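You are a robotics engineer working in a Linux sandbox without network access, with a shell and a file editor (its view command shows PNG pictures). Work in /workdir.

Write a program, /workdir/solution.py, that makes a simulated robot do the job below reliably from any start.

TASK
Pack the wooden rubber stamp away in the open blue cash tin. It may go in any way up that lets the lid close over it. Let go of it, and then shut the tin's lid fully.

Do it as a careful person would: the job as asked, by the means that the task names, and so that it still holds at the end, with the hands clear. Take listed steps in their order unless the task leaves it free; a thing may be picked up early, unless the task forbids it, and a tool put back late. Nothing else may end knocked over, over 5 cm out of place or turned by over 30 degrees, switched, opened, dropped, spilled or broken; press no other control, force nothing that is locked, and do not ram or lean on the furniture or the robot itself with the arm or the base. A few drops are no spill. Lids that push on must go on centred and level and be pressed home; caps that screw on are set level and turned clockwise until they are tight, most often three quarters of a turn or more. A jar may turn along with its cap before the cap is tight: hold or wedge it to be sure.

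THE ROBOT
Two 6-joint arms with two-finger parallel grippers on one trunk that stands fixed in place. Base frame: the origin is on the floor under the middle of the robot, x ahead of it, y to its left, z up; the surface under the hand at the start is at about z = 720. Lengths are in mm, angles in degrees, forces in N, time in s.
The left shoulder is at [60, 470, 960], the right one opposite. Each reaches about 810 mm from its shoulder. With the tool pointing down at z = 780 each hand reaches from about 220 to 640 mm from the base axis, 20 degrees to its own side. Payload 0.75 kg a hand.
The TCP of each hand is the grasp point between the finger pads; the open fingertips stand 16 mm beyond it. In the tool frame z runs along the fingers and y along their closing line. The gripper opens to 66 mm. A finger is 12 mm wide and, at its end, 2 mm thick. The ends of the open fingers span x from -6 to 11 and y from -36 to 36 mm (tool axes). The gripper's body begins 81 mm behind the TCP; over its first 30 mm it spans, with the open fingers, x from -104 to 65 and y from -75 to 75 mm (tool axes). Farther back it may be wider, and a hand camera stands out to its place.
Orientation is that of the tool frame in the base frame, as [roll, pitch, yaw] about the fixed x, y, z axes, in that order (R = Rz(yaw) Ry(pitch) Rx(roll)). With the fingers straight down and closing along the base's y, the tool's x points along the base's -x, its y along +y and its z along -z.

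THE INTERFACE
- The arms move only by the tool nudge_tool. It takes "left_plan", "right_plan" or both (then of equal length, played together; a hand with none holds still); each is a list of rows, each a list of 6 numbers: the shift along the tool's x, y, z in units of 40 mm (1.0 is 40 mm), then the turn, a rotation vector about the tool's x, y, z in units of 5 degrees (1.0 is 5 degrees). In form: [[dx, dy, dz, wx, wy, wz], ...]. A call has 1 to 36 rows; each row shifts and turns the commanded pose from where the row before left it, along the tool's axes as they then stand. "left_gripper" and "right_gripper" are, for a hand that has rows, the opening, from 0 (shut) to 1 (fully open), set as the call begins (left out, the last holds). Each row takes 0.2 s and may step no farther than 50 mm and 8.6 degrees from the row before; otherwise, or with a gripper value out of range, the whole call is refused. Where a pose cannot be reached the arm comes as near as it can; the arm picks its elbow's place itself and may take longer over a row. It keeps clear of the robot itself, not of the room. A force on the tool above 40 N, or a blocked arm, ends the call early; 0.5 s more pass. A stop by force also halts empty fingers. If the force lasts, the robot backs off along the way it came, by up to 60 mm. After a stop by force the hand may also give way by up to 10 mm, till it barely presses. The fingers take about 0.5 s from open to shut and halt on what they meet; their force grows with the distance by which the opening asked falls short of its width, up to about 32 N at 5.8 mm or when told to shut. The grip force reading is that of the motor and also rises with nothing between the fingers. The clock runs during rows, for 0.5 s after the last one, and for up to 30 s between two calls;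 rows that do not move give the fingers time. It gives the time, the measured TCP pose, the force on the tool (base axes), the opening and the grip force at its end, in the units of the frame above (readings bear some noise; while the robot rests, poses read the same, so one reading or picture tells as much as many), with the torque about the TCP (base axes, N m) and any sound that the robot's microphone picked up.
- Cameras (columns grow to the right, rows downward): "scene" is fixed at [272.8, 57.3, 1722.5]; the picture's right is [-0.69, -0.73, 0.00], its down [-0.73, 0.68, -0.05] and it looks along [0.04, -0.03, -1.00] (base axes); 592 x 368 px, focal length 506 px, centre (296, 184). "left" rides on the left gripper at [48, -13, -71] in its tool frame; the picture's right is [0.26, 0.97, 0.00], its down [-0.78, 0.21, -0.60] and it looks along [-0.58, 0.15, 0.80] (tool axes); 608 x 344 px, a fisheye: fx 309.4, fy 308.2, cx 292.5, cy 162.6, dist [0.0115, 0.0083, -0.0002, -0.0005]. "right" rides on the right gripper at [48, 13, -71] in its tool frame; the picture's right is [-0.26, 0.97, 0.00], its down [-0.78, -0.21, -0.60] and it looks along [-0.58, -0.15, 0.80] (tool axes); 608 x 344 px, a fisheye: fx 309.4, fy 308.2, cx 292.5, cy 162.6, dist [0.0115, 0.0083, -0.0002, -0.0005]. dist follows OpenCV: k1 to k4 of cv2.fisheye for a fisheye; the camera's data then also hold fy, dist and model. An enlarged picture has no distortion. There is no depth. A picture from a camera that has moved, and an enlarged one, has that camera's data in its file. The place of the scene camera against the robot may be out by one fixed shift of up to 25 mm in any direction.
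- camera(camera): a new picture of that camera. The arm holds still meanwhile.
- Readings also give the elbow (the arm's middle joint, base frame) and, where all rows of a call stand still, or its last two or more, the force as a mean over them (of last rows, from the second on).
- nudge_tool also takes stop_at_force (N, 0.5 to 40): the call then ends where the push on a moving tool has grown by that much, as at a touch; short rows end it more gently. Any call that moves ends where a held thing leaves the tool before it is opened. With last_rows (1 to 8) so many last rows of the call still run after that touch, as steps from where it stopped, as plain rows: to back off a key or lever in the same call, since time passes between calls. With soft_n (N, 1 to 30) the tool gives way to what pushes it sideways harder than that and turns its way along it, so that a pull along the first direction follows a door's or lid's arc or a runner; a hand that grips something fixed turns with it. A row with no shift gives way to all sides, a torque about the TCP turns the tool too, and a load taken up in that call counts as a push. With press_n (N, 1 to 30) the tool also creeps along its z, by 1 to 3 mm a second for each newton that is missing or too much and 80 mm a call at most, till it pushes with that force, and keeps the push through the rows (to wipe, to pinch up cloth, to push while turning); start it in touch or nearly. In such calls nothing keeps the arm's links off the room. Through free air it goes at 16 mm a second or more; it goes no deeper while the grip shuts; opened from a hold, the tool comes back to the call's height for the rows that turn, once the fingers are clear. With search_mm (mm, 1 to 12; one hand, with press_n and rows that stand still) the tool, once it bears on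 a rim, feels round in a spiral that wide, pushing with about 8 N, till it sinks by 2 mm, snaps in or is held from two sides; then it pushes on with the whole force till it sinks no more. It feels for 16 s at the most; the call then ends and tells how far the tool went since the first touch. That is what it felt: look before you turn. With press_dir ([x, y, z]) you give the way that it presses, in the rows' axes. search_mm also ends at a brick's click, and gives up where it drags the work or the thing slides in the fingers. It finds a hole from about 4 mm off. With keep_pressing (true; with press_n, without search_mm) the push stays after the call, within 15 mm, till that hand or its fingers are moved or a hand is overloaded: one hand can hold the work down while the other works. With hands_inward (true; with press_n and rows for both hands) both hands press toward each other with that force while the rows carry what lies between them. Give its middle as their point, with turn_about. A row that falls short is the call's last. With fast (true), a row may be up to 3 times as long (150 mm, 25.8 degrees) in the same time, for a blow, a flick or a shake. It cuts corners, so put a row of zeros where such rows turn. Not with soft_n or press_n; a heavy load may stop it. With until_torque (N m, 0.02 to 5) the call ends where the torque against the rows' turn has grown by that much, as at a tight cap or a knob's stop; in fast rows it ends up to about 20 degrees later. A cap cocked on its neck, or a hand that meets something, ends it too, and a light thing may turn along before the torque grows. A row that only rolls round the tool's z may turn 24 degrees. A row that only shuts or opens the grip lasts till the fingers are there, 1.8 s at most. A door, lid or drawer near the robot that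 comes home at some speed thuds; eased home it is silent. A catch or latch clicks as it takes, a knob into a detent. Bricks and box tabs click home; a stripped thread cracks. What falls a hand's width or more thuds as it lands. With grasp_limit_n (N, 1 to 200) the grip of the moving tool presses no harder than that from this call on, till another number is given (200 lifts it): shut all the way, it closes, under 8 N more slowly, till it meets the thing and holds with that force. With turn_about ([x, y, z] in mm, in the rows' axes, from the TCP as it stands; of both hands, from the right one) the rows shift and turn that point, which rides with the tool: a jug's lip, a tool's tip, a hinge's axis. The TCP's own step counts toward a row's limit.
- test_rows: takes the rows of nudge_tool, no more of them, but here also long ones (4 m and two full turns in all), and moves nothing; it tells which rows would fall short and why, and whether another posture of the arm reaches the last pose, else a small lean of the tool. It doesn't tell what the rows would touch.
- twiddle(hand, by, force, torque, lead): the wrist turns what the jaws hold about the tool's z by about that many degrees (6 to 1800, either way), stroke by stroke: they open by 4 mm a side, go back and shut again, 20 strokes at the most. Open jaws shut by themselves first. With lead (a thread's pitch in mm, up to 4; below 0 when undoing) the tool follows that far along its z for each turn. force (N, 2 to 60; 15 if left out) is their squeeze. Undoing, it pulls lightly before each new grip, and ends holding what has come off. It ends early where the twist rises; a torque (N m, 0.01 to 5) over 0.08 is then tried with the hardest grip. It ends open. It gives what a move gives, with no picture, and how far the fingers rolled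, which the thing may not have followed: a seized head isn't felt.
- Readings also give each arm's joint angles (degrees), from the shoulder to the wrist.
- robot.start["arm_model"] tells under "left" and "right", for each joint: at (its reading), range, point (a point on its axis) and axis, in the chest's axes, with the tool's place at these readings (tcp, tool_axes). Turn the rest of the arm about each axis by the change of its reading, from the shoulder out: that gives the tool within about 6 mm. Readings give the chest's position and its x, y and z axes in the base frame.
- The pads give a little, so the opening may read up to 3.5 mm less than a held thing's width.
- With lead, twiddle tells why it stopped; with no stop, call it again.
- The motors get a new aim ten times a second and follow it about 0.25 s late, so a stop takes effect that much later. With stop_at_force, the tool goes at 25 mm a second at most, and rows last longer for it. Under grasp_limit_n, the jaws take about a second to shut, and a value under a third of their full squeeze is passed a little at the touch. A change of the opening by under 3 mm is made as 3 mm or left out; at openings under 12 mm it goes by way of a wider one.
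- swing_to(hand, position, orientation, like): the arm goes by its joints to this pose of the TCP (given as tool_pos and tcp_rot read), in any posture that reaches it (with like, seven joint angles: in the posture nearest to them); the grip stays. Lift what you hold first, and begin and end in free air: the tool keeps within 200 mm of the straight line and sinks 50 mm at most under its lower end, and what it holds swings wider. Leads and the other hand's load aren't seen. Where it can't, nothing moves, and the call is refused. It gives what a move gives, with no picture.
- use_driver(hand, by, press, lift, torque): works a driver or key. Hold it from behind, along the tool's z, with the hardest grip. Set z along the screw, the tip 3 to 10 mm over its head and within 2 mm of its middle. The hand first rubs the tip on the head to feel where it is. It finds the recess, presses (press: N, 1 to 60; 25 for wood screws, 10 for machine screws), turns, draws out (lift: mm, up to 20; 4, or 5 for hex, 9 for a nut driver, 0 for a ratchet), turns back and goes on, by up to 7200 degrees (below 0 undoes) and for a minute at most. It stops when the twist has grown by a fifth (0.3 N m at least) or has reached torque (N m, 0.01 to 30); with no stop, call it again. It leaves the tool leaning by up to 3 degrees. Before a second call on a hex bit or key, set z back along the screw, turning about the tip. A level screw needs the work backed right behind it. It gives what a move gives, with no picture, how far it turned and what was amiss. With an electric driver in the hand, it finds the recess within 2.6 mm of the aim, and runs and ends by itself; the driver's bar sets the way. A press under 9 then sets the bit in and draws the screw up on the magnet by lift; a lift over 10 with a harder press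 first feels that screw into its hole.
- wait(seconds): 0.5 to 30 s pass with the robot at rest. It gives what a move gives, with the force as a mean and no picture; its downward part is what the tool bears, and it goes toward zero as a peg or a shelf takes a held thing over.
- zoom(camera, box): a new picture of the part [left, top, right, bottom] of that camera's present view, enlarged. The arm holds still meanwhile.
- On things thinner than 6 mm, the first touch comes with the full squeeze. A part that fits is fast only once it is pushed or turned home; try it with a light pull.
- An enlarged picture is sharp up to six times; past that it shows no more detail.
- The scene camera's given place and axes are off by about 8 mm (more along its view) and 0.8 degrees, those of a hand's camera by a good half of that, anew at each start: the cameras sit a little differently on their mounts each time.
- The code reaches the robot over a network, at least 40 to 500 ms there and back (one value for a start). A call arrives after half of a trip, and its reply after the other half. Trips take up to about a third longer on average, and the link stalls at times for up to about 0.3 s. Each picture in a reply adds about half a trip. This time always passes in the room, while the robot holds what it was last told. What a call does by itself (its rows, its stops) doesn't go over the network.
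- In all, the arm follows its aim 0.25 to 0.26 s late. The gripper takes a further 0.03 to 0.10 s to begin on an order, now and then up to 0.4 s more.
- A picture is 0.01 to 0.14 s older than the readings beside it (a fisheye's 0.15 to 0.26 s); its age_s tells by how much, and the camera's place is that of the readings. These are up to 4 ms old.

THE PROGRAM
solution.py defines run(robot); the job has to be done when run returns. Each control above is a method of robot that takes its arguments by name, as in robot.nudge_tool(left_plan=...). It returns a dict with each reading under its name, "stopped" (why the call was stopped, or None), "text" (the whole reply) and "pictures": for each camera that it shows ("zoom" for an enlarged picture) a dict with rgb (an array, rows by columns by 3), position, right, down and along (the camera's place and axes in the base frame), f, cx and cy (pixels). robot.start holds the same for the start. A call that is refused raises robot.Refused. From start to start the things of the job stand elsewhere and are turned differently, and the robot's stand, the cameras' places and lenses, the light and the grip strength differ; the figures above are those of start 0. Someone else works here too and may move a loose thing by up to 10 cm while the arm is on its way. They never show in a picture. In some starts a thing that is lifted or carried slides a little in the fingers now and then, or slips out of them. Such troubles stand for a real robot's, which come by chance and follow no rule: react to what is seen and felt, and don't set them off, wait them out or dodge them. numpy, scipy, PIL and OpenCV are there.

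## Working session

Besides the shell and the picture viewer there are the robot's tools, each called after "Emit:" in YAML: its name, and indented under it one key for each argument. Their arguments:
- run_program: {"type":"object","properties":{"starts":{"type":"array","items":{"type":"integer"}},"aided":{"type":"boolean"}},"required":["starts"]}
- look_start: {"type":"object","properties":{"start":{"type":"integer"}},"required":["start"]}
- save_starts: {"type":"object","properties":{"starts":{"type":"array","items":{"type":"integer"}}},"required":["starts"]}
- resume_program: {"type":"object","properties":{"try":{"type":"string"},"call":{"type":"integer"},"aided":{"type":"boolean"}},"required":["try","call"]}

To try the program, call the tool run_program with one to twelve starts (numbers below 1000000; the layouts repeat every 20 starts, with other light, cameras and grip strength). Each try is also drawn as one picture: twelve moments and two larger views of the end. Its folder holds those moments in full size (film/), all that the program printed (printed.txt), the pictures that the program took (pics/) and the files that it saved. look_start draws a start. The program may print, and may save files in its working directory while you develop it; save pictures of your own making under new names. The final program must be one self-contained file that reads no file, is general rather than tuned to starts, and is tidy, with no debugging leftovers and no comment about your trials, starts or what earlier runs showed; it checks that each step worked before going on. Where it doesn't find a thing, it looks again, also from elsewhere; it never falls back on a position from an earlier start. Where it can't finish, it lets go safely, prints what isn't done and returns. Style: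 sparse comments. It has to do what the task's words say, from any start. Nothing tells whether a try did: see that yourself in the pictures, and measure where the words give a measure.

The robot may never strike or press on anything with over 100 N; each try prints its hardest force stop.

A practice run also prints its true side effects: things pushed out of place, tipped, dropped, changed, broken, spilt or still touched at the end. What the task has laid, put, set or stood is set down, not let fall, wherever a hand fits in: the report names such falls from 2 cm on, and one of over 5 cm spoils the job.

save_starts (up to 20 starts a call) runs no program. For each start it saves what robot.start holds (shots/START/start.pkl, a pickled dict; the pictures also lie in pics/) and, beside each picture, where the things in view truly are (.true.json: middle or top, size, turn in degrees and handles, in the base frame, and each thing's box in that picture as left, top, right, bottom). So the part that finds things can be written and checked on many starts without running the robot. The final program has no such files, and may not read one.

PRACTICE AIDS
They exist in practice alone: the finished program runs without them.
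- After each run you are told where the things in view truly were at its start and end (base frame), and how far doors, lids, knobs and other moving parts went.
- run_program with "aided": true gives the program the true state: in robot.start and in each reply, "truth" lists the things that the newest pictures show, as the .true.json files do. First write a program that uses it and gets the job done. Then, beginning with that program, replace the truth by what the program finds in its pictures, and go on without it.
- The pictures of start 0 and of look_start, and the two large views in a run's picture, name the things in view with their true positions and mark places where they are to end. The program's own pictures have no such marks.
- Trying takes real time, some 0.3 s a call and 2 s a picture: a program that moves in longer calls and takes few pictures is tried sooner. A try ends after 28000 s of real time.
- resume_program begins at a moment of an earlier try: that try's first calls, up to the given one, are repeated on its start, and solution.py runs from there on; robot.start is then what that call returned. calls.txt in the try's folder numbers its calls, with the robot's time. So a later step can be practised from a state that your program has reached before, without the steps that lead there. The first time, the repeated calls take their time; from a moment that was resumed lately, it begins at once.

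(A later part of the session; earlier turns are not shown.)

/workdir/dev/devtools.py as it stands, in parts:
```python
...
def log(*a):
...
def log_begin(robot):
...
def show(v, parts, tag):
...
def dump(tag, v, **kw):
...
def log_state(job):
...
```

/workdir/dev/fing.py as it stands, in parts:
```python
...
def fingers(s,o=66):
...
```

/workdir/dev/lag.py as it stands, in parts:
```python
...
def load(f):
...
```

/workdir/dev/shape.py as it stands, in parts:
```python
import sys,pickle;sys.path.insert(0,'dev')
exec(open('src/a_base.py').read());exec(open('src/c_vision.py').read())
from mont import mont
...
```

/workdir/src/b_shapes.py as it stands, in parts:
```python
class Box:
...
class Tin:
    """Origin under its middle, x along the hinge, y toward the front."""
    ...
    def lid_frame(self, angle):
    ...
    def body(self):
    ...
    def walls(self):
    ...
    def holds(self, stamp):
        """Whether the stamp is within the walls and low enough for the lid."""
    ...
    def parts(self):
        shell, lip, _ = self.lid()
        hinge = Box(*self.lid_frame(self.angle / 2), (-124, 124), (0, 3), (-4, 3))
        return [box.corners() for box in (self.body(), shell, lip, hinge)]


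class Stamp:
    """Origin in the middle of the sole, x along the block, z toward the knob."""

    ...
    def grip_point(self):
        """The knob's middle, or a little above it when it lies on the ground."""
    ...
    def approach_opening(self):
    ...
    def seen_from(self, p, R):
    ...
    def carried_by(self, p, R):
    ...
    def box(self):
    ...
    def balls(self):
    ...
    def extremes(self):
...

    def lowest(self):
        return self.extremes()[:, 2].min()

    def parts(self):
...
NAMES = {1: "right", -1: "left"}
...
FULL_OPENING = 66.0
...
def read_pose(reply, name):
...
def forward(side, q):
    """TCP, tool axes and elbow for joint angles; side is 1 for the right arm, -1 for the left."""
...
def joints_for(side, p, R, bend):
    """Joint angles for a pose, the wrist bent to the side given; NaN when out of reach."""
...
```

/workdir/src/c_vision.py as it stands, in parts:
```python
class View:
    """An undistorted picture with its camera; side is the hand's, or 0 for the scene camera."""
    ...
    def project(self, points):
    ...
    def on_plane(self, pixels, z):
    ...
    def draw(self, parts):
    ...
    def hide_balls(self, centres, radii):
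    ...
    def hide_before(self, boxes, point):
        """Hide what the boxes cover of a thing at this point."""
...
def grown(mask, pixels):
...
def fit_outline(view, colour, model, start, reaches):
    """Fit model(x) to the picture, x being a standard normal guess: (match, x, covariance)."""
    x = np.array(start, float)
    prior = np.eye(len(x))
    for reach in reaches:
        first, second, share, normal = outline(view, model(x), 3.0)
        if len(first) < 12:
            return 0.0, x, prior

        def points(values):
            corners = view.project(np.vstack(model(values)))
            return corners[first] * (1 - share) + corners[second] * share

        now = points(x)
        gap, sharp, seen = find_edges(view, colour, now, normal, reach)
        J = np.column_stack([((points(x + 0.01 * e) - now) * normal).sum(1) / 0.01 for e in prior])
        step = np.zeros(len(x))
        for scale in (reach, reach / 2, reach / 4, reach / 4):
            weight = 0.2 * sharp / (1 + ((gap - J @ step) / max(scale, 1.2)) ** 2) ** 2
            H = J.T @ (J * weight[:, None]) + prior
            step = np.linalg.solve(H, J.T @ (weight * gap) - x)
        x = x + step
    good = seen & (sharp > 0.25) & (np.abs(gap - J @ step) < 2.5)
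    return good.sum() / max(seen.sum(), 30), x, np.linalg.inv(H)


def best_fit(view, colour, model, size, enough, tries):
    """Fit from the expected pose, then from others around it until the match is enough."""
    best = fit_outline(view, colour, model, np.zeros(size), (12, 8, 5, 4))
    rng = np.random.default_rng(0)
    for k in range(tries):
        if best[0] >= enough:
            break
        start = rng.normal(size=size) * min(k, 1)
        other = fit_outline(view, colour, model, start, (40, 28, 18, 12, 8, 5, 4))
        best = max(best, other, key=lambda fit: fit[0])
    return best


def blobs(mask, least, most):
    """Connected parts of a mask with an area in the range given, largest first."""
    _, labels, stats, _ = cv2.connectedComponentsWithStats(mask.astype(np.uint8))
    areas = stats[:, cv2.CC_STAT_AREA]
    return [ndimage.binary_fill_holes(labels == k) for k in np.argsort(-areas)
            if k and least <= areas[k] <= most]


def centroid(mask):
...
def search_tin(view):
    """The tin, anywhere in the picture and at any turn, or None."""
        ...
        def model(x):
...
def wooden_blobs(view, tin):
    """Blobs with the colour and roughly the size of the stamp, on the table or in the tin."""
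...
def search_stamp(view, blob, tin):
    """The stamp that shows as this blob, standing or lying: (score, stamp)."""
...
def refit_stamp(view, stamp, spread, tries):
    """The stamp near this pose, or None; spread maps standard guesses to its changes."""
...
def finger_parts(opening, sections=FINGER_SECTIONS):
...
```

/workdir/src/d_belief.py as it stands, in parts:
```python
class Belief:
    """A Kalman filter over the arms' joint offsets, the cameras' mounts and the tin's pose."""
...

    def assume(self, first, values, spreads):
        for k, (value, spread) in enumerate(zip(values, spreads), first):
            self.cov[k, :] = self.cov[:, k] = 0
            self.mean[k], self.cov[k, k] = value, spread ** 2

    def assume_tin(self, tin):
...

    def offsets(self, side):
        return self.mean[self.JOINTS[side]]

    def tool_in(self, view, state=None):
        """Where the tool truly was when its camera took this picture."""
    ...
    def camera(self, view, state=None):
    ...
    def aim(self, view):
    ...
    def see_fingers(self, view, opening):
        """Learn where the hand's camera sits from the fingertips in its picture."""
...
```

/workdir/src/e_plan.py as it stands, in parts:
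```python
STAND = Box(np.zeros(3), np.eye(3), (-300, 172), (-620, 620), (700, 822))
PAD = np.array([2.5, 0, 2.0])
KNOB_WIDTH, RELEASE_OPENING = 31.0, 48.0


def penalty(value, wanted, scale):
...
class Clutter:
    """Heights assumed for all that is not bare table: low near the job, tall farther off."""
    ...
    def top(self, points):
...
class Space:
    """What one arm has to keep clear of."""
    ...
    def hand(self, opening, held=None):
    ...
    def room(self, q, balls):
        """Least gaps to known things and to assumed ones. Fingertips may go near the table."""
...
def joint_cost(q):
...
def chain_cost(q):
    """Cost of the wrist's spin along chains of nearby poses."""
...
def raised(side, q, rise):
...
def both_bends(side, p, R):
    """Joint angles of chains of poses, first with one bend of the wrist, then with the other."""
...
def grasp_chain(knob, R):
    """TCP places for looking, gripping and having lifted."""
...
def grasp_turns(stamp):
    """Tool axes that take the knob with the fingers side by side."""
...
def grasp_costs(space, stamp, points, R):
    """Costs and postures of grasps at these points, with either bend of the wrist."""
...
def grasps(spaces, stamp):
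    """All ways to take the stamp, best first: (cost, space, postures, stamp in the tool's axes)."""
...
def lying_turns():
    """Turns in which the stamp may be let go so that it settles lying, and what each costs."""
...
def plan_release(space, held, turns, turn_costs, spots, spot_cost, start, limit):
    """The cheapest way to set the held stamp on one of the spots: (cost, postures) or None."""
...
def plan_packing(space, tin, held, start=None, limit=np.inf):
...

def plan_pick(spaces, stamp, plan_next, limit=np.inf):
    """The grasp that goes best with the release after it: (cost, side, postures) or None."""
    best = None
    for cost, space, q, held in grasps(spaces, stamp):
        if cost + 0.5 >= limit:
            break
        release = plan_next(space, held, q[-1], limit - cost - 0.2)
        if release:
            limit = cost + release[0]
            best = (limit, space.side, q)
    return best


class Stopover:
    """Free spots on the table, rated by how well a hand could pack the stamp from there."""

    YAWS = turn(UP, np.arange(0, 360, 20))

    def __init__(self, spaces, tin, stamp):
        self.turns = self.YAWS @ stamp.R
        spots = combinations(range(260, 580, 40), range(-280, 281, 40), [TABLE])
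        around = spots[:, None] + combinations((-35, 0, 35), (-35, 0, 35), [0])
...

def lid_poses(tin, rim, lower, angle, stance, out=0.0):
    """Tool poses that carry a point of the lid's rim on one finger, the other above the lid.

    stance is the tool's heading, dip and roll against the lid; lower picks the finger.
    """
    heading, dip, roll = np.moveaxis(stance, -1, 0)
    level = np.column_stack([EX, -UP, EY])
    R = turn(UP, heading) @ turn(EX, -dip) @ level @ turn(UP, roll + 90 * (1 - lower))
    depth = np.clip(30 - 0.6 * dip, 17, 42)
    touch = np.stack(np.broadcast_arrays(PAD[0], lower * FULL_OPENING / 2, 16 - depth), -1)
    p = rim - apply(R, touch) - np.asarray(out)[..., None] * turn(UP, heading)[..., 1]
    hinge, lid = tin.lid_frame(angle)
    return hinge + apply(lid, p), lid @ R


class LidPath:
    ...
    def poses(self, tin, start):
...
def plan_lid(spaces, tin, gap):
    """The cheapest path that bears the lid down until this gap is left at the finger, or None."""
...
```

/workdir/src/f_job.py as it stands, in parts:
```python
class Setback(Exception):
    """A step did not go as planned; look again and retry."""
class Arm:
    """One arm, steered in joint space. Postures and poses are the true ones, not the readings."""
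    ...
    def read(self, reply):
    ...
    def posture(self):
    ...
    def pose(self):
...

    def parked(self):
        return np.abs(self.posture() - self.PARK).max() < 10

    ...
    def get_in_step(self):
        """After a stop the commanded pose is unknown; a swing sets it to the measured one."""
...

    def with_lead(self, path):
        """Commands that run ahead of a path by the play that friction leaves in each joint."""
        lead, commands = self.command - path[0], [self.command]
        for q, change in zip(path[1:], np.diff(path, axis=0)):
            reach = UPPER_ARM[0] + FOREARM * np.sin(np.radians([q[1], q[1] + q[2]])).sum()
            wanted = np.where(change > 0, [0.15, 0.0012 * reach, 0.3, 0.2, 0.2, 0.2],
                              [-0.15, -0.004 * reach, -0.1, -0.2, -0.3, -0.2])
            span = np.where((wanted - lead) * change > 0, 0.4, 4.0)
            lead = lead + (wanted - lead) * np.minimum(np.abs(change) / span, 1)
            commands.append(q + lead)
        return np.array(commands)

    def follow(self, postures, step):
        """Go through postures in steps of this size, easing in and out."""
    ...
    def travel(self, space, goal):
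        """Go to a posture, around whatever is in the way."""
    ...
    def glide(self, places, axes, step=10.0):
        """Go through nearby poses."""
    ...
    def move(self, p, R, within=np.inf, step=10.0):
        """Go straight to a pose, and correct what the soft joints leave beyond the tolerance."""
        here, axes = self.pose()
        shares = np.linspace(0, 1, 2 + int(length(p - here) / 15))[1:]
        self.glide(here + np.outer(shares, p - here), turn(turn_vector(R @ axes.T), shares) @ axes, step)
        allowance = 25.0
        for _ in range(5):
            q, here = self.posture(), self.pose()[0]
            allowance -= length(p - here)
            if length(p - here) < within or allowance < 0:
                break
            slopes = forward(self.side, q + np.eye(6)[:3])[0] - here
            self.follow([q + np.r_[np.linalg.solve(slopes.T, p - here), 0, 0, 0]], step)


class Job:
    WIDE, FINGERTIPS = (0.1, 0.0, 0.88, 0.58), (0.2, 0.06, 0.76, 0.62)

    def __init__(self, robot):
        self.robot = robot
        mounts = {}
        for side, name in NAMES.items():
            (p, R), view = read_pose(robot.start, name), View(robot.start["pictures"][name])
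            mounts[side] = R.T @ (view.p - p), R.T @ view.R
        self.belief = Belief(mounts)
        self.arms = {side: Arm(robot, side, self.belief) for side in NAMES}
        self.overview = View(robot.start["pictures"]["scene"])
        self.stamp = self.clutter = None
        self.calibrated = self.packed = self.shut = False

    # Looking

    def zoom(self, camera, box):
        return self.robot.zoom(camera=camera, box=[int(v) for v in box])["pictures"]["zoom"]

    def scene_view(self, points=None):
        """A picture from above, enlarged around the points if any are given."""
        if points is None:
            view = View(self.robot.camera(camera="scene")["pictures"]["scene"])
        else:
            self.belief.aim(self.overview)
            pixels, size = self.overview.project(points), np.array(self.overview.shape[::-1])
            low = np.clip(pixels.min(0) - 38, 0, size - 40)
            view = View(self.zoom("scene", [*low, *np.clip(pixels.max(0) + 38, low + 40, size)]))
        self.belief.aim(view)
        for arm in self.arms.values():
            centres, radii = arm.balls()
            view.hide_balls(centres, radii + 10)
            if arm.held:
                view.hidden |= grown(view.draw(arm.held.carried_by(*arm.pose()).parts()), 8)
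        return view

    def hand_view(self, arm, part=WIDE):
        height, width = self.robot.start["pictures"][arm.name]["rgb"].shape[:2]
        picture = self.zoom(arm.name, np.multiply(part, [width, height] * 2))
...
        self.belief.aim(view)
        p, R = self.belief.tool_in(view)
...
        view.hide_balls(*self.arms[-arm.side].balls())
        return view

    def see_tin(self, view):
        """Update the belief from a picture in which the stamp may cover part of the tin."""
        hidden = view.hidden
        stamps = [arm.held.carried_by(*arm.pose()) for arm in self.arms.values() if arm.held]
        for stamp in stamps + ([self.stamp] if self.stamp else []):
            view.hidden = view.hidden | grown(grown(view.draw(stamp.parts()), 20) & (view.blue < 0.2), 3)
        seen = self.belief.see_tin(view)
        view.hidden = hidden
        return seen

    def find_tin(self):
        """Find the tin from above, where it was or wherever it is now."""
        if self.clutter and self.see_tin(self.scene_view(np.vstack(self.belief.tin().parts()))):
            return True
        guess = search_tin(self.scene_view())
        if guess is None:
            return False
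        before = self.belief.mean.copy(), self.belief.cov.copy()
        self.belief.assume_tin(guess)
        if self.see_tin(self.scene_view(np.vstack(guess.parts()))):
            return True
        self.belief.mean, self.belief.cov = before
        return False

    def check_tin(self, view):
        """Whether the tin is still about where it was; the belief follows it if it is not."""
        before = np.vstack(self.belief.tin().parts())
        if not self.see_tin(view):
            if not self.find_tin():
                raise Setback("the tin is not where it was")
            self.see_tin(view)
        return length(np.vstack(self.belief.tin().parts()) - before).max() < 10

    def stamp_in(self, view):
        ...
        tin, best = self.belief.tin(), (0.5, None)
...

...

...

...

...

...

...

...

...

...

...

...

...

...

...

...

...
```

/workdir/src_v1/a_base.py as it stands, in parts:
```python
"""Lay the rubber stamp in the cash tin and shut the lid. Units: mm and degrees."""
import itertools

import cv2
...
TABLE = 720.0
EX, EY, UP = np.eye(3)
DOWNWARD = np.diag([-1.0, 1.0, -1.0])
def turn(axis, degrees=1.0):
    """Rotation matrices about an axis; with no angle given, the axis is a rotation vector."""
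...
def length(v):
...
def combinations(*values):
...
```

View /workdir/dev/v.png

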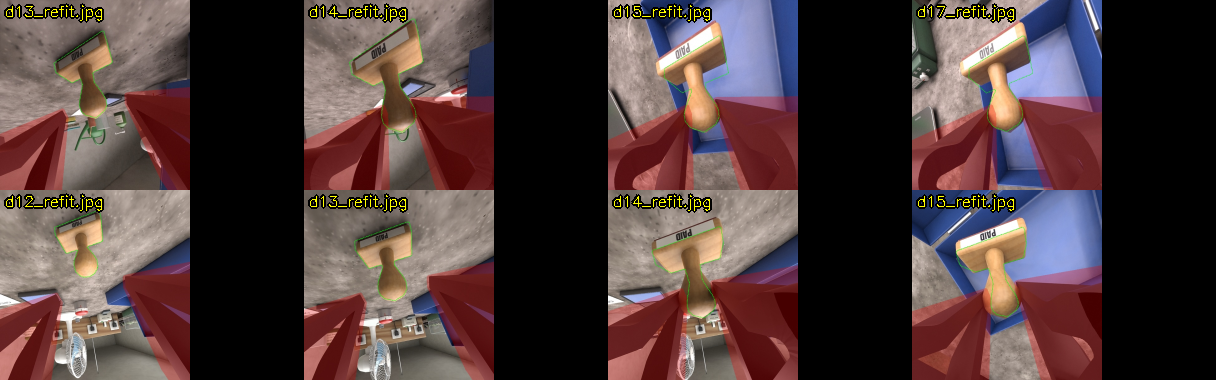

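```bash
cd /workdir && python3 - <<'E'
s=open('src/c_vision.py').read()
s=s.replace('''    good = seen & (sharp > 0.25) & (np.abs(gap - J @ step) < 2.5)
''','''    tolerance = np.clip(1.2 * view.f / length(model(x)[0][0] - view.p), 2.5, 4)
    good = seen & (sharp > 0.25) & (np.abs(gap - J @ step) < tolerance)
''')
a=s.index('def best_fit');b=s.index('def blobs(')
s=s[:a]+'''def best_fit(view, colour, model, size, enough, tries):
    """Fit from the expected pose, then from others around it until the match is enough."""
    best = fit_outline(view, colour, model, np.zeros(size), (12, 8, 5, 4))
    rng = np.random.default_rng(0)
    for k in range(tries):
        if best[0] >= enough:
            break
        start = rng.normal(size=size) * min(k, 1)
        other = fit_outline(view, colour, model, start, (40, 28, 18, 12, 8, 5, 4))
        best = max(best, other, key=lambda fit: fit[0] - 0.025 * length(fit[1]))
    return best


'''+s[b:]
open('src/c_vision.py','w').write(s)

s=open('src/e_plan.py').read()
a=s.index('class Stopover:');b=s.index('def lid_poses')
s=s[:a]+'''def clear_of_tin(tin, spots):
    return (tin.body().distance(spots) > 75) & (tin.lid()[0].distance(spots + 180 * UP) > 90)


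def free_spots(clutter, tin):
    spots = combinations(range(260, 580, 40), range(-280, 281, 40), [TABLE])
    around = spots[:, None] + combinations((-35, 0, 35), (-35, 0, 35), [0])
    return spots[(clutter.top(around) <= TABLE).all(1) & clear_of_tin(tin, spots)]


def plan_aside(space, tin, held, start):
    """A way to put the held stamp on a free spot nearby, standing if that can be done."""
    spots, (lying, costs) = free_spots(space.clutter, tin), lying_turns()
    away = length(spots - forward(space.side, start)[0])[:, None] / 80
    turns, costs = np.vstack([YAWS, lying]), np.r_[np.zeros(len(YAWS)), costs + 3]
    return plan_release(space, held, turns, costs, spots, lambda points: away, start, np.inf)


class Stopover:
    """Free spots on the table, rated by how well a hand could pack the stamp from there."""

    def __init__(self, spaces, tin, stamp):
        self.turns, self.spots = YAWS @ stamp.R, free_spots(spaces[0].clutter, tin)
        self.costs = np.full((len(self.spots), len(YAWS)), np.inf)
        if not len(self.spots):
            return
        under = np.r_[stamp.middle[:2], stamp.lowest()]
        points = (self.spots[:, None] + YAWS @ (stamp.grip_point() - under)).reshape(-1, 3)
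        turns = grasp_turns(stamp)
        square = np.abs(turns[:, :, 1] @ stamp.R[:, :2])
        for space, R in itertools.product(spaces, turns[square.max(1) > 0.99]):
            packing = plan_packing(space, tin, stamp.seen_from(stamp.grip_point() - R @ PAD, R),
                                   limit=min(self.costs.min() + 3, 20))
            if packing:
                tiled = np.tile(YAWS @ R, (len(self.spots), 1, 1))
                costs = grasp_costs(space, stamp, points, tiled)[0].reshape(2, *self.costs.shape)
                self.costs = np.minimum(self.costs, packing[0] + costs.min(0))
        self.costs += length(self.spots - under)[:, None] / 150

    def plan(self, space, tin, held, start, limit=np.inf):
        costs = np.where(clear_of_tin(tin, self.spots)[:, None], self.costs, np.inf)
        return plan_release(space, held, self.turns, np.zeros(len(self.turns)), self.spots,
                            lambda points: costs, start, limit)


'''+s[b:]
s=s.replace('''KNOB_WIDTH, RELEASE_OPENING = 31.0, 48.0
''','''KNOB_WIDTH, RELEASE_OPENING = 31.0, 48.0
YAWS = turn(UP, np.arange(0, 360, 20))
''')
a=s.index('def plan_pick');b=s.index('def clear_of_tin')
s=s[:a]+'''def plan_pick(spaces, tin, stamp, plan_next, limit=np.inf):
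    """The grasp that goes best with the release after it: (cost, side, postures) or None."""
    best = None
    for cost, space, q, held in grasps(spaces, stamp):
        if cost + 0.5 >= limit:
            break
        release = plan_next(space, tin, held, q[-1], limit - cost - 0.2)
        if release:
            limit = cost + release[0]
            best = (limit, space.side, q)
    return best


'''+s[b:]
s+='''def plan_press(space, tin):
    """Shut fingers above the lid, and then on the shut lid: (cost, side, postures)."""
    x, heading, lean, roll = combinations((-80, 0, 80), range(0, 360, 30), (0, 20, 40), range(0, 360, 90)).T
    R = turn(UP, heading) @ turn(EY, -lean) @ DOWNWARD @ turn(UP, roll)
    hinge, lid = tin.lid_frame(0.0)
    shut = hinge + np.outer(x, lid[:, 0]) + lid @ [0, 130, tin.LID_DEPTH - 4] - 16 * R[..., 2]
    heights = np.outer([40 + 140 * np.tan(np.radians(tin.angle)), 0], UP)
    q = both_bends(space.side, shut[:, None] + heights, R[:, None])
    costs = space.cost(q[:, 0], space.hand(0)) + joint_cost(q[:, 1]) + chain_cost(q) + np.tile(lean, 2) / 20
    return costs.min(), space.side, q[costs.argmin()]


'''
open('src/e_plan.py','w').write(s)

s=open('src/f_job.py').read()
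a=s.index('class Job:')
open('src/f_arm.py','w').write(s[:a])
import os;os.remove('src/f_job.py')
open('src/g_job.py','w').write('''class Job:
    WIDE, FINGERTIPS = (0.1, 0.0, 0.88, 0.58), (0.2, 0.06, 0.76, 0.62)
    OPEN_FROM, SHUT_UNDER = 45.0, 1.2
    ROUNDS = 16

    def __init__(self, robot):
        self.robot = robot
        mounts = {}
        for side, name in NAMES.items():
            (p, R), view = read_pose(robot.start, name), View(robot.start["pictures"][name])
            mounts[side] = R.T @ (view.p - p), R.T @ view.R
        self.belief = Belief(mounts)
        self.arms = {side: Arm(robot, side, self.belief) for side in NAMES}
        self.overview = View(robot.start["pictures"]["scene"])
        self.stamp = self.clutter = None
        self.calibrated = self.packed = self.shut = False

    @property
    def tin(self):
        return self.belief.tin()

    # Looking

    def zoom(self, camera, box):
        return self.robot.zoom(camera=camera, box=[int(v) for v in box])["pictures"]["zoom"]

    def scene_view(self, points=None):
        """A picture from above, enlarged around the points if any are given."""
        if points is None:
            view = View(self.robot.camera(camera="scene")["pictures"]["scene"])
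        else:
            self.belief.aim(self.overview)
            pixels, size = self.overview.project(points), np.array(self.overview.shape[::-1])
            low = np.clip(pixels.min(0) - 38, 0, size - 40)
            view = View(self.zoom("scene", [*low, *np.clip(pixels.max(0) + 38, low + 40, size)]))
        self.belief.aim(view)
        for arm in self.arms.values():
            centres, radii = arm.balls()
            view.hide_balls(centres, radii + 10)
            if arm.held:
                view.hidden |= grown(view.draw(arm.load().parts()), 8)
        return view

    def hand_view(self, arm, part=WIDE):
        height, width = self.robot.start["pictures"][arm.name]["rgb"].shape[:2]
        picture = self.zoom(arm.name, np.multiply(part, [width, height] * 2))
        view = View(picture, arm.side, arm.joints)
        self.belief.aim(view)
        p, R = self.belief.tool_in(view)
        view.hidden = grown(view.draw([p + f @ R.T for f in finger_parts(arm.opening)]), 6)
        view.hide_balls(*self.arms[-arm.side].balls())
        return view

    def see_tin(self, view):
        """Update the belief from a picture in which the stamp may cover part of the tin."""
        hidden = view.hidden
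        for stamp in filter(None, [self.stamp] + [arm.load() for arm in self.arms.values()]):
            view.hidden = view.hidden | grown(grown(view.draw(stamp.parts()), 20) & (view.blue < 0.2), 3)
        seen = self.belief.see_tin(view)
        view.hidden = hidden
        return seen

    def see_tin_anew(self, view, guess, shift, swing):
        """Like see_tin, for a tin that may be off the guess by about this shift and lid angle."""
        before = self.belief.mean.copy(), self.belief.cov.copy()
        self.belief.assume_tin(guess, shift, swing)
        if self.see_tin(view):
            return True
        self.belief.mean, self.belief.cov = before
        return False

    def find_tin(self):
        """Find the tin from above, where it was or wherever it is now."""
        if self.clutter and self.see_tin(self.scene_view(self.tin.corners())):
            return True
        guess = search_tin(self.scene_view())
        return bool(guess) and self.see_tin_anew(self.scene_view(guess.corners()), guess, 60, 4)

    def find_tin_by_hand(self):
        """Look out over the table with each hand's camera, from high above it."""
        for heading, arm in itertools.product((45, 20, 70), self.arms.values()):
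            arm.follow([np.array([heading, 5, 60, 0, 95, heading], float)], 28.0)
            view = self.hand_view(arm)
            arm.follow([arm.PARK], 28.0)
            guess = search_tin(view)
            if guess and self.see_tin_anew(view, guess, 60, 4):
                return True
        return False

    def tin_stayed(self, view=None):
        """Whether the tin is still about where it was; the belief follows it if it is not."""
        before = self.tin.corners()
        if view is None:
            self.find_tin()
        elif not self.see_tin(view):
            if not self.find_tin():
                raise Setback("the tin is not where it was")
            self.see_tin(view)
        return length(self.tin.corners() - before).max() < 12

    def stamp_in(self, view):
        """What looks most like the stamp: (score, stamp). Blobs seen from above are enlarged."""
        tin, best = self.tin, (0.0, None)
        found = [(view.on_plane(centroid(blob), TABLE + 30), blob) for blob in wooden_blobs(view, tin)]
        for spot, blob in sorted(found, key=lambda f: length(f[0] - tin.p))[:5]:
            likely, close = np.clip(1.5 - length(spot - tin.p) / 850, 0, 1), view
            if best[0] > 0.7 or likely < 0.6:
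                break
            if not view.side:
                close = self.scene_view(spot[None])
                blob = min(wooden_blobs(close, tin), default=None,
                           key=lambda b: length(centroid(b) - close.project(spot)))
            if blob is not None:
                close.hide_before(tin.walls() + tin.lid(), spot)
                score, stamp = search_stamp(close, blob, tin)
                best = max(best, (likely * score, stamp), key=lambda b: b[0])
                log("stamp?", spot, round(score, 2), round(likely, 2))  # DEV
                dump("search", close, blob=blob, tin=tin)  # DEV
                show(close, stamp.parts() if stamp else [], "stamp")  # DEV
        return best

    def find_stamp(self):
        """Look from above, then with the hands' cameras from several places."""
        best, tin = self.stamp_in(self.overview), self.tin
        spots = [tin.p, tin.p - 200 * tin.R[:, 1], *combinations((330, 560), (-250, 0, 250), [TABLE])]
        if best[0] > 0.4:
            spots.insert(0, best[1].p)
        for spot in spots:
            if best[0] > 0.62:
                break
            arm = self.arms[1 if spot[1] < 0 else -1]
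            if self.go_and_face(arm, spot):
                best = max(best, self.stamp_in(self.hand_view(arm)), key=lambda b: b[0])
        return best[1] if best[0] > 0.45 else None

    def go_and_face(self, arm, spot, unlike=None):
        """Bring the hand's camera to a clear view of the spot from well above it."""
        self.park(self.arms[-arm.side])
        space = self.space(arm.side)
        heading, lean, roll, distance = combinations(range(0, 360, 30), (0, 15, 30, 45),
                                                     range(0, 360, 45), (220, 270)).T
        R = turn(UP, heading) @ turn(EY, -lean) @ DOWNWARD @ turn(UP, roll)
        p = spot + 50 * UP - distance[:, None] * R[..., 2] - 25 * R[..., 0]
        sight = np.linspace(spot + 20 * UP, p + R @ self.belief.mounts[arm.side][0], 25)
        blocked = penalty(self.tin.lid()[0].distance(sight).min(0), 35, 15)
        q = both_bends(arm.side, p, R)
        cost = joint_cost(q) + np.tile(lean / 30 + blocked, 2)
        able = np.flatnonzero(np.isfinite(cost))
        if not len(able):
            return False
        q, (gap, over) = q[able], space.room(q[able], space.hand(FULL_OPENING))
        cost = cost[able] + penalty(gap, 70, 10) + penalty(over, 40, 15)
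        cost += np.abs(q - arm.posture()).max(1) / 60
        if unlike is not None:
            cost += penalty(np.abs(q - unlike)[:, 3:].sum(1), 150, 30)
        arm.travel(space, q[cost.argmin()])
        return True

    def calibrate(self):
        """Tie the arms and all cameras together by looking at the fingertips and at the tin."""
        for arm in self.arms.values():
            seen, last = 0, None
            for _ in range(4):
                if seen == 2 or not self.go_and_face(arm, self.tin.p, last):
                    break
                self.belief.see_fingers(self.hand_view(arm, self.FINGERTIPS), arm.opening)
                view, last = self.hand_view(arm), arm.posture()
                seen += self.see_tin(view) or (self.find_tin() and self.see_tin(view))
            self.park(arm)
        self.calibrated = True

    def look_around(self):
        """With both arms out of the way, find the tin and what else is about."""
        self.park_both()
        if not (self.find_tin() or self.find_tin_by_hand()):
            raise Setback("the tin was not found")
        self.overview = self.scene_view()
        self.clutter = Clutter(self.overview, self.tin, self.stamp)

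    def survey(self):
        """See how far the job has got."""
        self.look_around()
        if not self.calibrated:
            self.calibrate()
            self.look_around()
        self.shut = self.tin.angle < self.SHUT_UNDER
        if self.tin.angle > self.OPEN_FROM:
            self.stamp = self.find_stamp()
            self.packed = bool(self.stamp) and self.tin.holds(self.stamp)
            if self.stamp is None:
                raise Setback("the stamp was not found")
            self.clutter = Clutter(self.overview, self.tin, self.stamp)
        log_state(self)  # DEV

    # Moving

    def space(self, side, with_tin=True, with_stamp=True):
        boxes, other = [STAND], self.arms[-side]
        if other.parked():
            centres, radii = other.balls()
            spans = zip((centres - radii[:, None]).min(0), (centres + radii[:, None]).max(0))
            boxes.append(Box(np.zeros(3), np.eye(3), *spans))
        if with_tin:
            boxes += self.tin.walls() + self.tin.lid()
        if with_stamp and self.stamp:
            boxes.append(self.stamp.box())
        return Space(side, boxes, self.clutter)

    def park(self, arm):
        if not arm.parked() and self.clutter:
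            arm.travel(self.space(arm.side), arm.PARK)
        elif not arm.parked():
            arm.follow([raised(arm.side, arm.posture(), 30), arm.PARK], 28.0)
        if not arm.in_step:
            arm.get_in_step()

    def park_both(self):
        for arm in sorted(self.arms.values(), key=lambda a: a.pose()[0][2]):
            self.park(arm)

    def back_off(self, arm):
        """Get the hand out of a tight place: up with a load, else back along the fingers."""
        space = self.space(arm.side)
        if space.room(arm.posture(), space.hand(arm.opening, arm.held))[0] < 12:
            p, R = arm.pose()
            arm.move(p + (50 * UP if arm.held else 10 * UP - 45 * R[:, 2]), R, step=6.0)

    def recover(self):
        """Get the hands free and empty."""
        for arm in self.arms.values():
            if arm.held:
                arm.grip(0)
                if arm.opening < 8:
                    arm.held = None
            if self.clutter and not arm.parked():
                with contextlib.suppress(Setback):
                    self.back_off(arm)
            if arm.held:
                self.set_down(arm, plan_aside)

    # The stamp

    def move_stamp(self):
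        """Carry the stamp into the tin or, if that is awkward, to a better place to start from."""
        self.park_both()
        spaces = [self.space(side, with_stamp=False) for side in self.arms]
        pick, plan = plan_pick(spaces, self.tin, self.stamp, plan_packing), plan_packing
        if pick is None or pick[0] > 8:
            stopover = Stopover(spaces, self.tin, self.stamp)
            other = plan_pick(spaces, self.tin, self.stamp, stopover.plan, pick[0] - 4 if pick else np.inf)
            if other:
                pick, plan = other, stopover.plan
        if pick is None:
            raise Setback("neither hand can bring the stamp to the tin")
        log("PLAN", plan.__name__, pick[:2], pick[2][1])  # DEV
        arm = self.arms[pick[1]]
        self.pick_up(arm, pick[2])
        self.set_down(arm, plan)

    def pick_up(self, arm, postures):
        arm.open_to(self.stamp.approach_opening())
        R, planned = forward(arm.side, postures[1])[1], self.stamp
        arm.travel(self.space(arm.side), postures[0])
        if not self.tin_stayed():
            raise Setback("the tin has been moved")
        for short in (25, 0):
            view = self.hand_view(arm)
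            view.hide_before(self.tin.walls() + self.tin.lid(), self.stamp.middle)
            self.stamp = refit_stamp(view, self.stamp, np.diag([7, 7, 4, 1.5, 1.5, 6]), 4)
            if self.stamp is None or self.stamp.shift_from(planned) > 28:
                score, seen = self.stamp_in(self.scene_view())
                self.stamp = seen if score > 0.45 else self.stamp
                raise Setback("the stamp is not where it was")
            _, grip, lifted = grasp_chain(self.stamp.grip_point(), R)
            arm.move(grip - short * R[:, 2], R, within=3 if short else 1.8)
        arm.grip(0)
        log("opening", arm.opening)  # DEV
        if abs(arm.opening - KNOB_WIDTH + 1.5) > 5:
            self.let_go(arm, 20 * UP - 40 * R[:, 2])
            raise Setback("the fingers did not get the knob")
        held = self.stamp.seen_from(*arm.pose())
        arm.held, self.stamp = Stamp(held.p - held.knob[1] * EY, held.R), None
        arm.move(lifted, R)

    def check_grip(self, arm, view):
        """See how the stamp sits in the fingers now."""
        if arm.opening < 8:
            raise Setback("the stamp slipped out")
        p, R = self.belief.tool_in(view)
        spread = np.kron(np.eye(2), R) * [3, 1.5, 3, 4, 15, 4]
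        stamp = refit_stamp(view, arm.held.carried_by(p, R), spread, 12)
        if stamp:
            arm.held = stamp.seen_from(p, R)

    def set_down(self, arm, plan):
        """Carry the stamp over the place that the plan picks, look again, and set it there."""
        self.check_grip(arm, self.hand_view(arm))
        self.find_tin()
        for _ in range(5):
            space, planned = self.space(arm.side), arm.held
            release = plan(space, self.tin, planned, arm.posture())
            if release is None:
                raise Setback("there is no way to set the stamp down as it is held")
            log("RELEASE", round(release[0], 1), release[1][-1])  # DEV
            arm.travel(space, release[1][0])
            view = self.hand_view(arm)
            self.check_grip(arm, view)
            if self.tin_stayed(view if plan is plan_packing else None) and arm.held.shift_from(planned) < 10:
                break
        else:
            raise Setback("the tin or the stamp keeps shifting")
        p, R, _ = forward(arm.side, release[1][-1])
        ground = planned.carried_by(p, R).lowest()

        def place(height):
            return p + (ground + height - arm.held.carried_by(p, R).lowest()) * UP

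        arm.move(place(60), R, within=4)
        arm.move(place(18), R, within=3)
        self.check_grip(arm, self.hand_view(arm))
        arm.move(place(0), R, within=2, step=4.0)
        log_state(self)  # DEV
        self.let_go(arm, 80 * UP)

    def let_go(self, arm, away):
        p, R = arm.pose()
        self.stamp = arm.load() or self.stamp
        arm.grip(RELEASE_OPENING)
        arm.held = None
        arm.move(p + away, R)

    # The lid

    def close_lid(self):
        self.park_both()
        spaces = [self.space(side, False, False) for side in self.arms]
        paths = (plan_lid(spaces, self.tin, gap) for gap in (19, 35, 60, 100, 160))
        path = next(filter(None, paths), None)
        if path is None:
            raise Setback("neither hand can reach the lid")
        log("LID", path.side, path.rim, path.first, path.last, path.lower, round(path.cost, 1))  # DEV
        arm, start = self.arms[path.side], self.tin.angle
        arm.open_to(FULL_OPENING)
        places, axes, angles = path.poses(self.tin, start)
        arm.travel(self.space(arm.side), joints_for(arm.side, places[0], axes[0], path.bend))
        if not (self.tin_stayed() and self.tin_stayed(self.hand_view(arm))):
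            raise Setback("the tin has been moved")
        places, axes, _ = path.poses(self.tin, start)
        arm.move(places[0], axes[0], within=4)
        arm.move(places[1], axes[1], within=4)
        arm.glide(places[2:-3], axes[2:-3], 8.0)
        self.watch_lid(arm, angles[-4], 6)
        places, axes, _ = path.poses(self.tin, start)
        arm.glide(places[-3:-1], axes[-3:-1], 6.0)
        arm.correct(places[-2], 2.5)
        log_state(self)  # DEV
        arm.move(places[-2:].mean(0), axes[-1], step=3.0)
        self.watch_lid(arm, 0, 3)
        log_state(self)  # DEV
        if self.tin.angle > self.SHUT_UNDER:
            # The fingertip may still be caught behind the wall.
            places[-1, 2] += 14
            arm.move(arm.pose()[0] + 14 * UP, axes[-1], step=4.0)
        arm.move(places[-1], axes[-1], step=6.0)
        self.watch_lid(arm, 0, 3)

    def watch_lid(self, arm, angle, swing):
        guess = Tin(self.tin.p, self.tin.yaw, angle)
        if not self.see_tin_anew(self.hand_view(arm), guess, 4, swing):
            self.belief.assume_tin(guess, 4, swing)

    def press_lid(self):
        """Press home a lid that has stayed ajar."""
        self.park_both()
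        plans = [plan_press(self.space(side), self.tin) for side in self.arms]
        cost, side, postures = min(plans, key=lambda plan: plan[0])
        if not np.isfinite(cost):
            raise Setback("neither hand can reach the lid")
        arm, (places, axes, _) = self.arms[side], forward(side, postures)
        log("PRESS", side, cost)  # DEV
        arm.open_to(0)
        arm.travel(self.space(side), postures[0])
        arm.move(places[1], axes[1], within=6, step=4.0)
        arm.move(places[0], axes[0])
        self.go_and_face(arm, self.tin.p + self.tin.HALF_Y * self.tin.R[:, 1])
        self.watch_lid(arm, 0, 1)

    # The whole job

    def next_step(self):
        """Do what is due; False when nothing is left that can be done."""
        self.recover()
        self.survey()
        if self.tin.angle > self.OPEN_FROM and not self.packed:
            self.move_stamp()
        elif self.tin.angle > self.OPEN_FROM:
            self.close_lid()
        elif self.packed and not self.shut:
            self.press_lid()
        else:
            return False
        return True

    def give_up(self):
        for arm in self.arms.values():
            if arm.held:
                with contextlib.suppress(Setback):
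                    self.set_down(arm, plan_aside)
            if arm.held:
                p, R = arm.pose()
                with contextlib.suppress(Setback):
                    arm.move(p + (TABLE + 5 - arm.load().lowest()) * UP, R, step=5.0)
                with contextlib.suppress(Setback):
                    self.let_go(arm, 80 * UP)
        with contextlib.suppress(Setback, self.robot.Refused):
            self.park_both()

    def work(self):
        for _ in range(self.ROUNDS):
            try:
                if not self.next_step():
                    break
            except (Setback, self.robot.Refused) as setback:
                print(f"Setback: {setback}")
                log("SETBACK", setback)  # DEV
        if self.packed and self.shut:
            print("Done: the stamp lies in the tin and the lid is shut.")
            return
        self.give_up()
        undone = [] if self.packed else ["the stamp is not packed in the tin"]
        undone += [] if self.shut else ["the lid is not shut"]
        print("Not done: " + " and ".join(undone) + ".")


def run(robot):
    log_begin(robot)  # DEV
    Job(robot).work()
''')

s=open('src/f_arm.py').read()
a=s.index('        allowance = 25.0')
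s=s[:a]+'''        self.correct(p, within)

    def correct(self, p, within):
        """Take out the error that the soft joints leave, but do not lean on anything."""
        allowance = 25.0
        for _ in range(5):
            q, here = self.posture(), self.pose()[0]
            allowance -= length(p - here)
            if length(p - here) < within or allowance < 0:
                break
            slopes = forward(self.side, q + np.eye(6)[:3])[0] - here
            self.follow([q + np.r_[np.linalg.solve(slopes.T, p - here), 0, 0, 0]], 6.0)


'''
s=s.replace('''        """Go straight to a pose, and correct what the soft joints leave beyond the tolerance."""
''','''        """Go straight to a pose."""
''')
s=s.replace('''    def parked(self):''','''    def load(self):
        return self.held and self.held.carried_by(*self.pose())

    def parked(self):''')
s=s.replace('''    def with_lead(''','''    def open_to(self, opening):
        if abs(self.opening - opening) > 3:
            self.grip(opening)

    def with_lead(''')
open('src/f_arm.py','w').write(s)

s=open('src/d_belief.py').read()
a=s.index('    def assume(self');b=s.index('    def offsets')
s=s[:a]+'''    def assume_tin(self, tin, shift, swing):
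        self.mean[self.TIN] = [*tin.p[:2], tin.yaw, tin.angle]
        self.cov[self.TIN, self.TIN] += np.diag([shift, shift, min(shift / 3, 10), swing]) ** 2

'''+s[b:]
open('src/d_belief.py','w').write(s)

s=open('src/b_shapes.py').read()
s=s.replace('''        return [box.corners() for box in (self.body(), shell, lip, hinge)]
''','''        return [box.corners() for box in (self.body(), shell, lip, hinge)]

    def corners(self):
        return np.vstack(self.parts())
''')
s=s.replace('''    def lowest(self):''','''    def shift_from(self, other):
        return length(self.extremes() - other.extremes()).max()

    def lowest(self):''')
open('src/b_shapes.py','w').write(s)
s=open('src/a_base.py').read()
s=s.replace("import itertools\n","import contextlib\nimport itertools\n")
open('src/a_base.py','w').write(s)
E
python3 dev/build.py
```

```text
1611 lines
```

Emit:
run_program:
  starts: [13]
  aided: true

```text
start 13: the program ran to its end; ended at 200 s after 106 calls; force stops 0; side effects: none; picture: runs/014_start13/film.png
truly, at the start (base frame, mm): rubber stamp middle [540.0, -163.0, 759.0], turned -177.0 degrees; cash tin top [538.0, 91.0, 724.0], turned 22.0 degrees; cash tin lid middle [587.0, -30.0, 854.0], turned to 105.0 degrees (shut 0.0, open 105.0); cash tin middle [538.0, 91.0, 746.0], turned 22.0 degrees
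truly, at the end (base frame, mm): cash tin top [538.0, 92.0, 724.0], turned 22.0 degrees; cash tin lid middle [537.0, 95.0, 796.0], turned to -0.0 degrees (shut 0.0, open 105.0)
truly, parts that move: cash tin lid turns from 0 (shut) to 105 (open) degrees: 105 at the start, -0 to 105 on the way, -0 at the end; dial turns from 0 (shut) to 355 (open) degrees: 0 at the start, 0 to 0 on the way, 0 at the end; bench scale tare button slides from 0 (shut) to 2 (open) mm: -0 at the start, -0 to -0 on the way, -0 at the end; thermostat dial turns from 0 (shut) to 180 (open) degrees: 0 at the start, 0 to 0 on the way, 0 at the end; plant mister trigger turns from 0 (shut) to 20 (open) degrees: -0 at the start, -0 to -0 on the way, -0 at the end; desk fan speed dial turns from 0 (shut) to 120 (open) degrees: 0 at the start, 0 to 0 on the way, 0 at the end; desk fan vanes turns from 0 (shut) to 180 (open) degrees: 0 at the start, 0 to 0 on the way, 0 at the end
Done: the stamp lies in the tin and the lid is shut.
```

```bash
cd /workdir && cat > dev/rep.py <<'E'
import sys,re,glob
for d in sys.argv[1:]:
    L=open(d+'/out.txt').read().splitlines();o=[d.split('start')[1]]
    fits=[float(l.split()[1]) for l in L if l.startswith('refit')]
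    ups=[(float(l.split()[2]),float(l.split()[4])) for l in L if l.startswith('update')]
    for i,l in enumerate(L):
        if l.startswith('PLAN'): o.append(('pack' if 'packing' in l else 'relay')+' %.1f'%float(re.search(r'float64\(([\d.]+)',l)[1])+('R' if ', 1)' in l else 'L'))
        if l.startswith('RELEASE'): o.append('rel'+l.split()[1]);rel=True
        if l.startswith('stamp?'): o.append('s'+l.split()[-2])
        if l.startswith('SETBACK'): o.append('['+l[8:70]+']')
        if l.startswith('LID'): o.append('lid'+l.split()[-1])
        if l.startswith('PRESS'): o.append('PRESS')
        if 'EXTRA' in l: o.append(l.split("EXTRA',")[1].strip(' )').replace("'heard': ",''))
        if l.startswith('TRUTH'):
            m=re.match(r'TRUTH tin (.*) (\S+) (\S+) stamp (\[.*?\]|None) (\S+) (\S+) (.*)',l)
            prev=[x for x in L[:i] if x.startswith(('RELEASE','LID','stamp?','TRUTH'))]
            if prev and prev[-1].startswith('RELEASE'): o.append(f'<tilt{m[6]} z{m[7][1:4]}>')
            elif m[3]!='105.0': o.append(m[3]+'°')
    print(*o,'| refit min',min(fits,default=0),'bad updates',[u for u in ups if u[0]<.75 or u[1]>20])
E
python3 dev/rep.py runs/014_start13
```

```text
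13 s0.72 relay 1.6R rel1.6 <tilt4 z720> s0.75 pack 1.2L rel1.3 <tilt84 z725> s0.66 s0.04 lid0.0 6.3° {'thud'} -0.0° -0.0° | refit min 0.85 bad updates []
```

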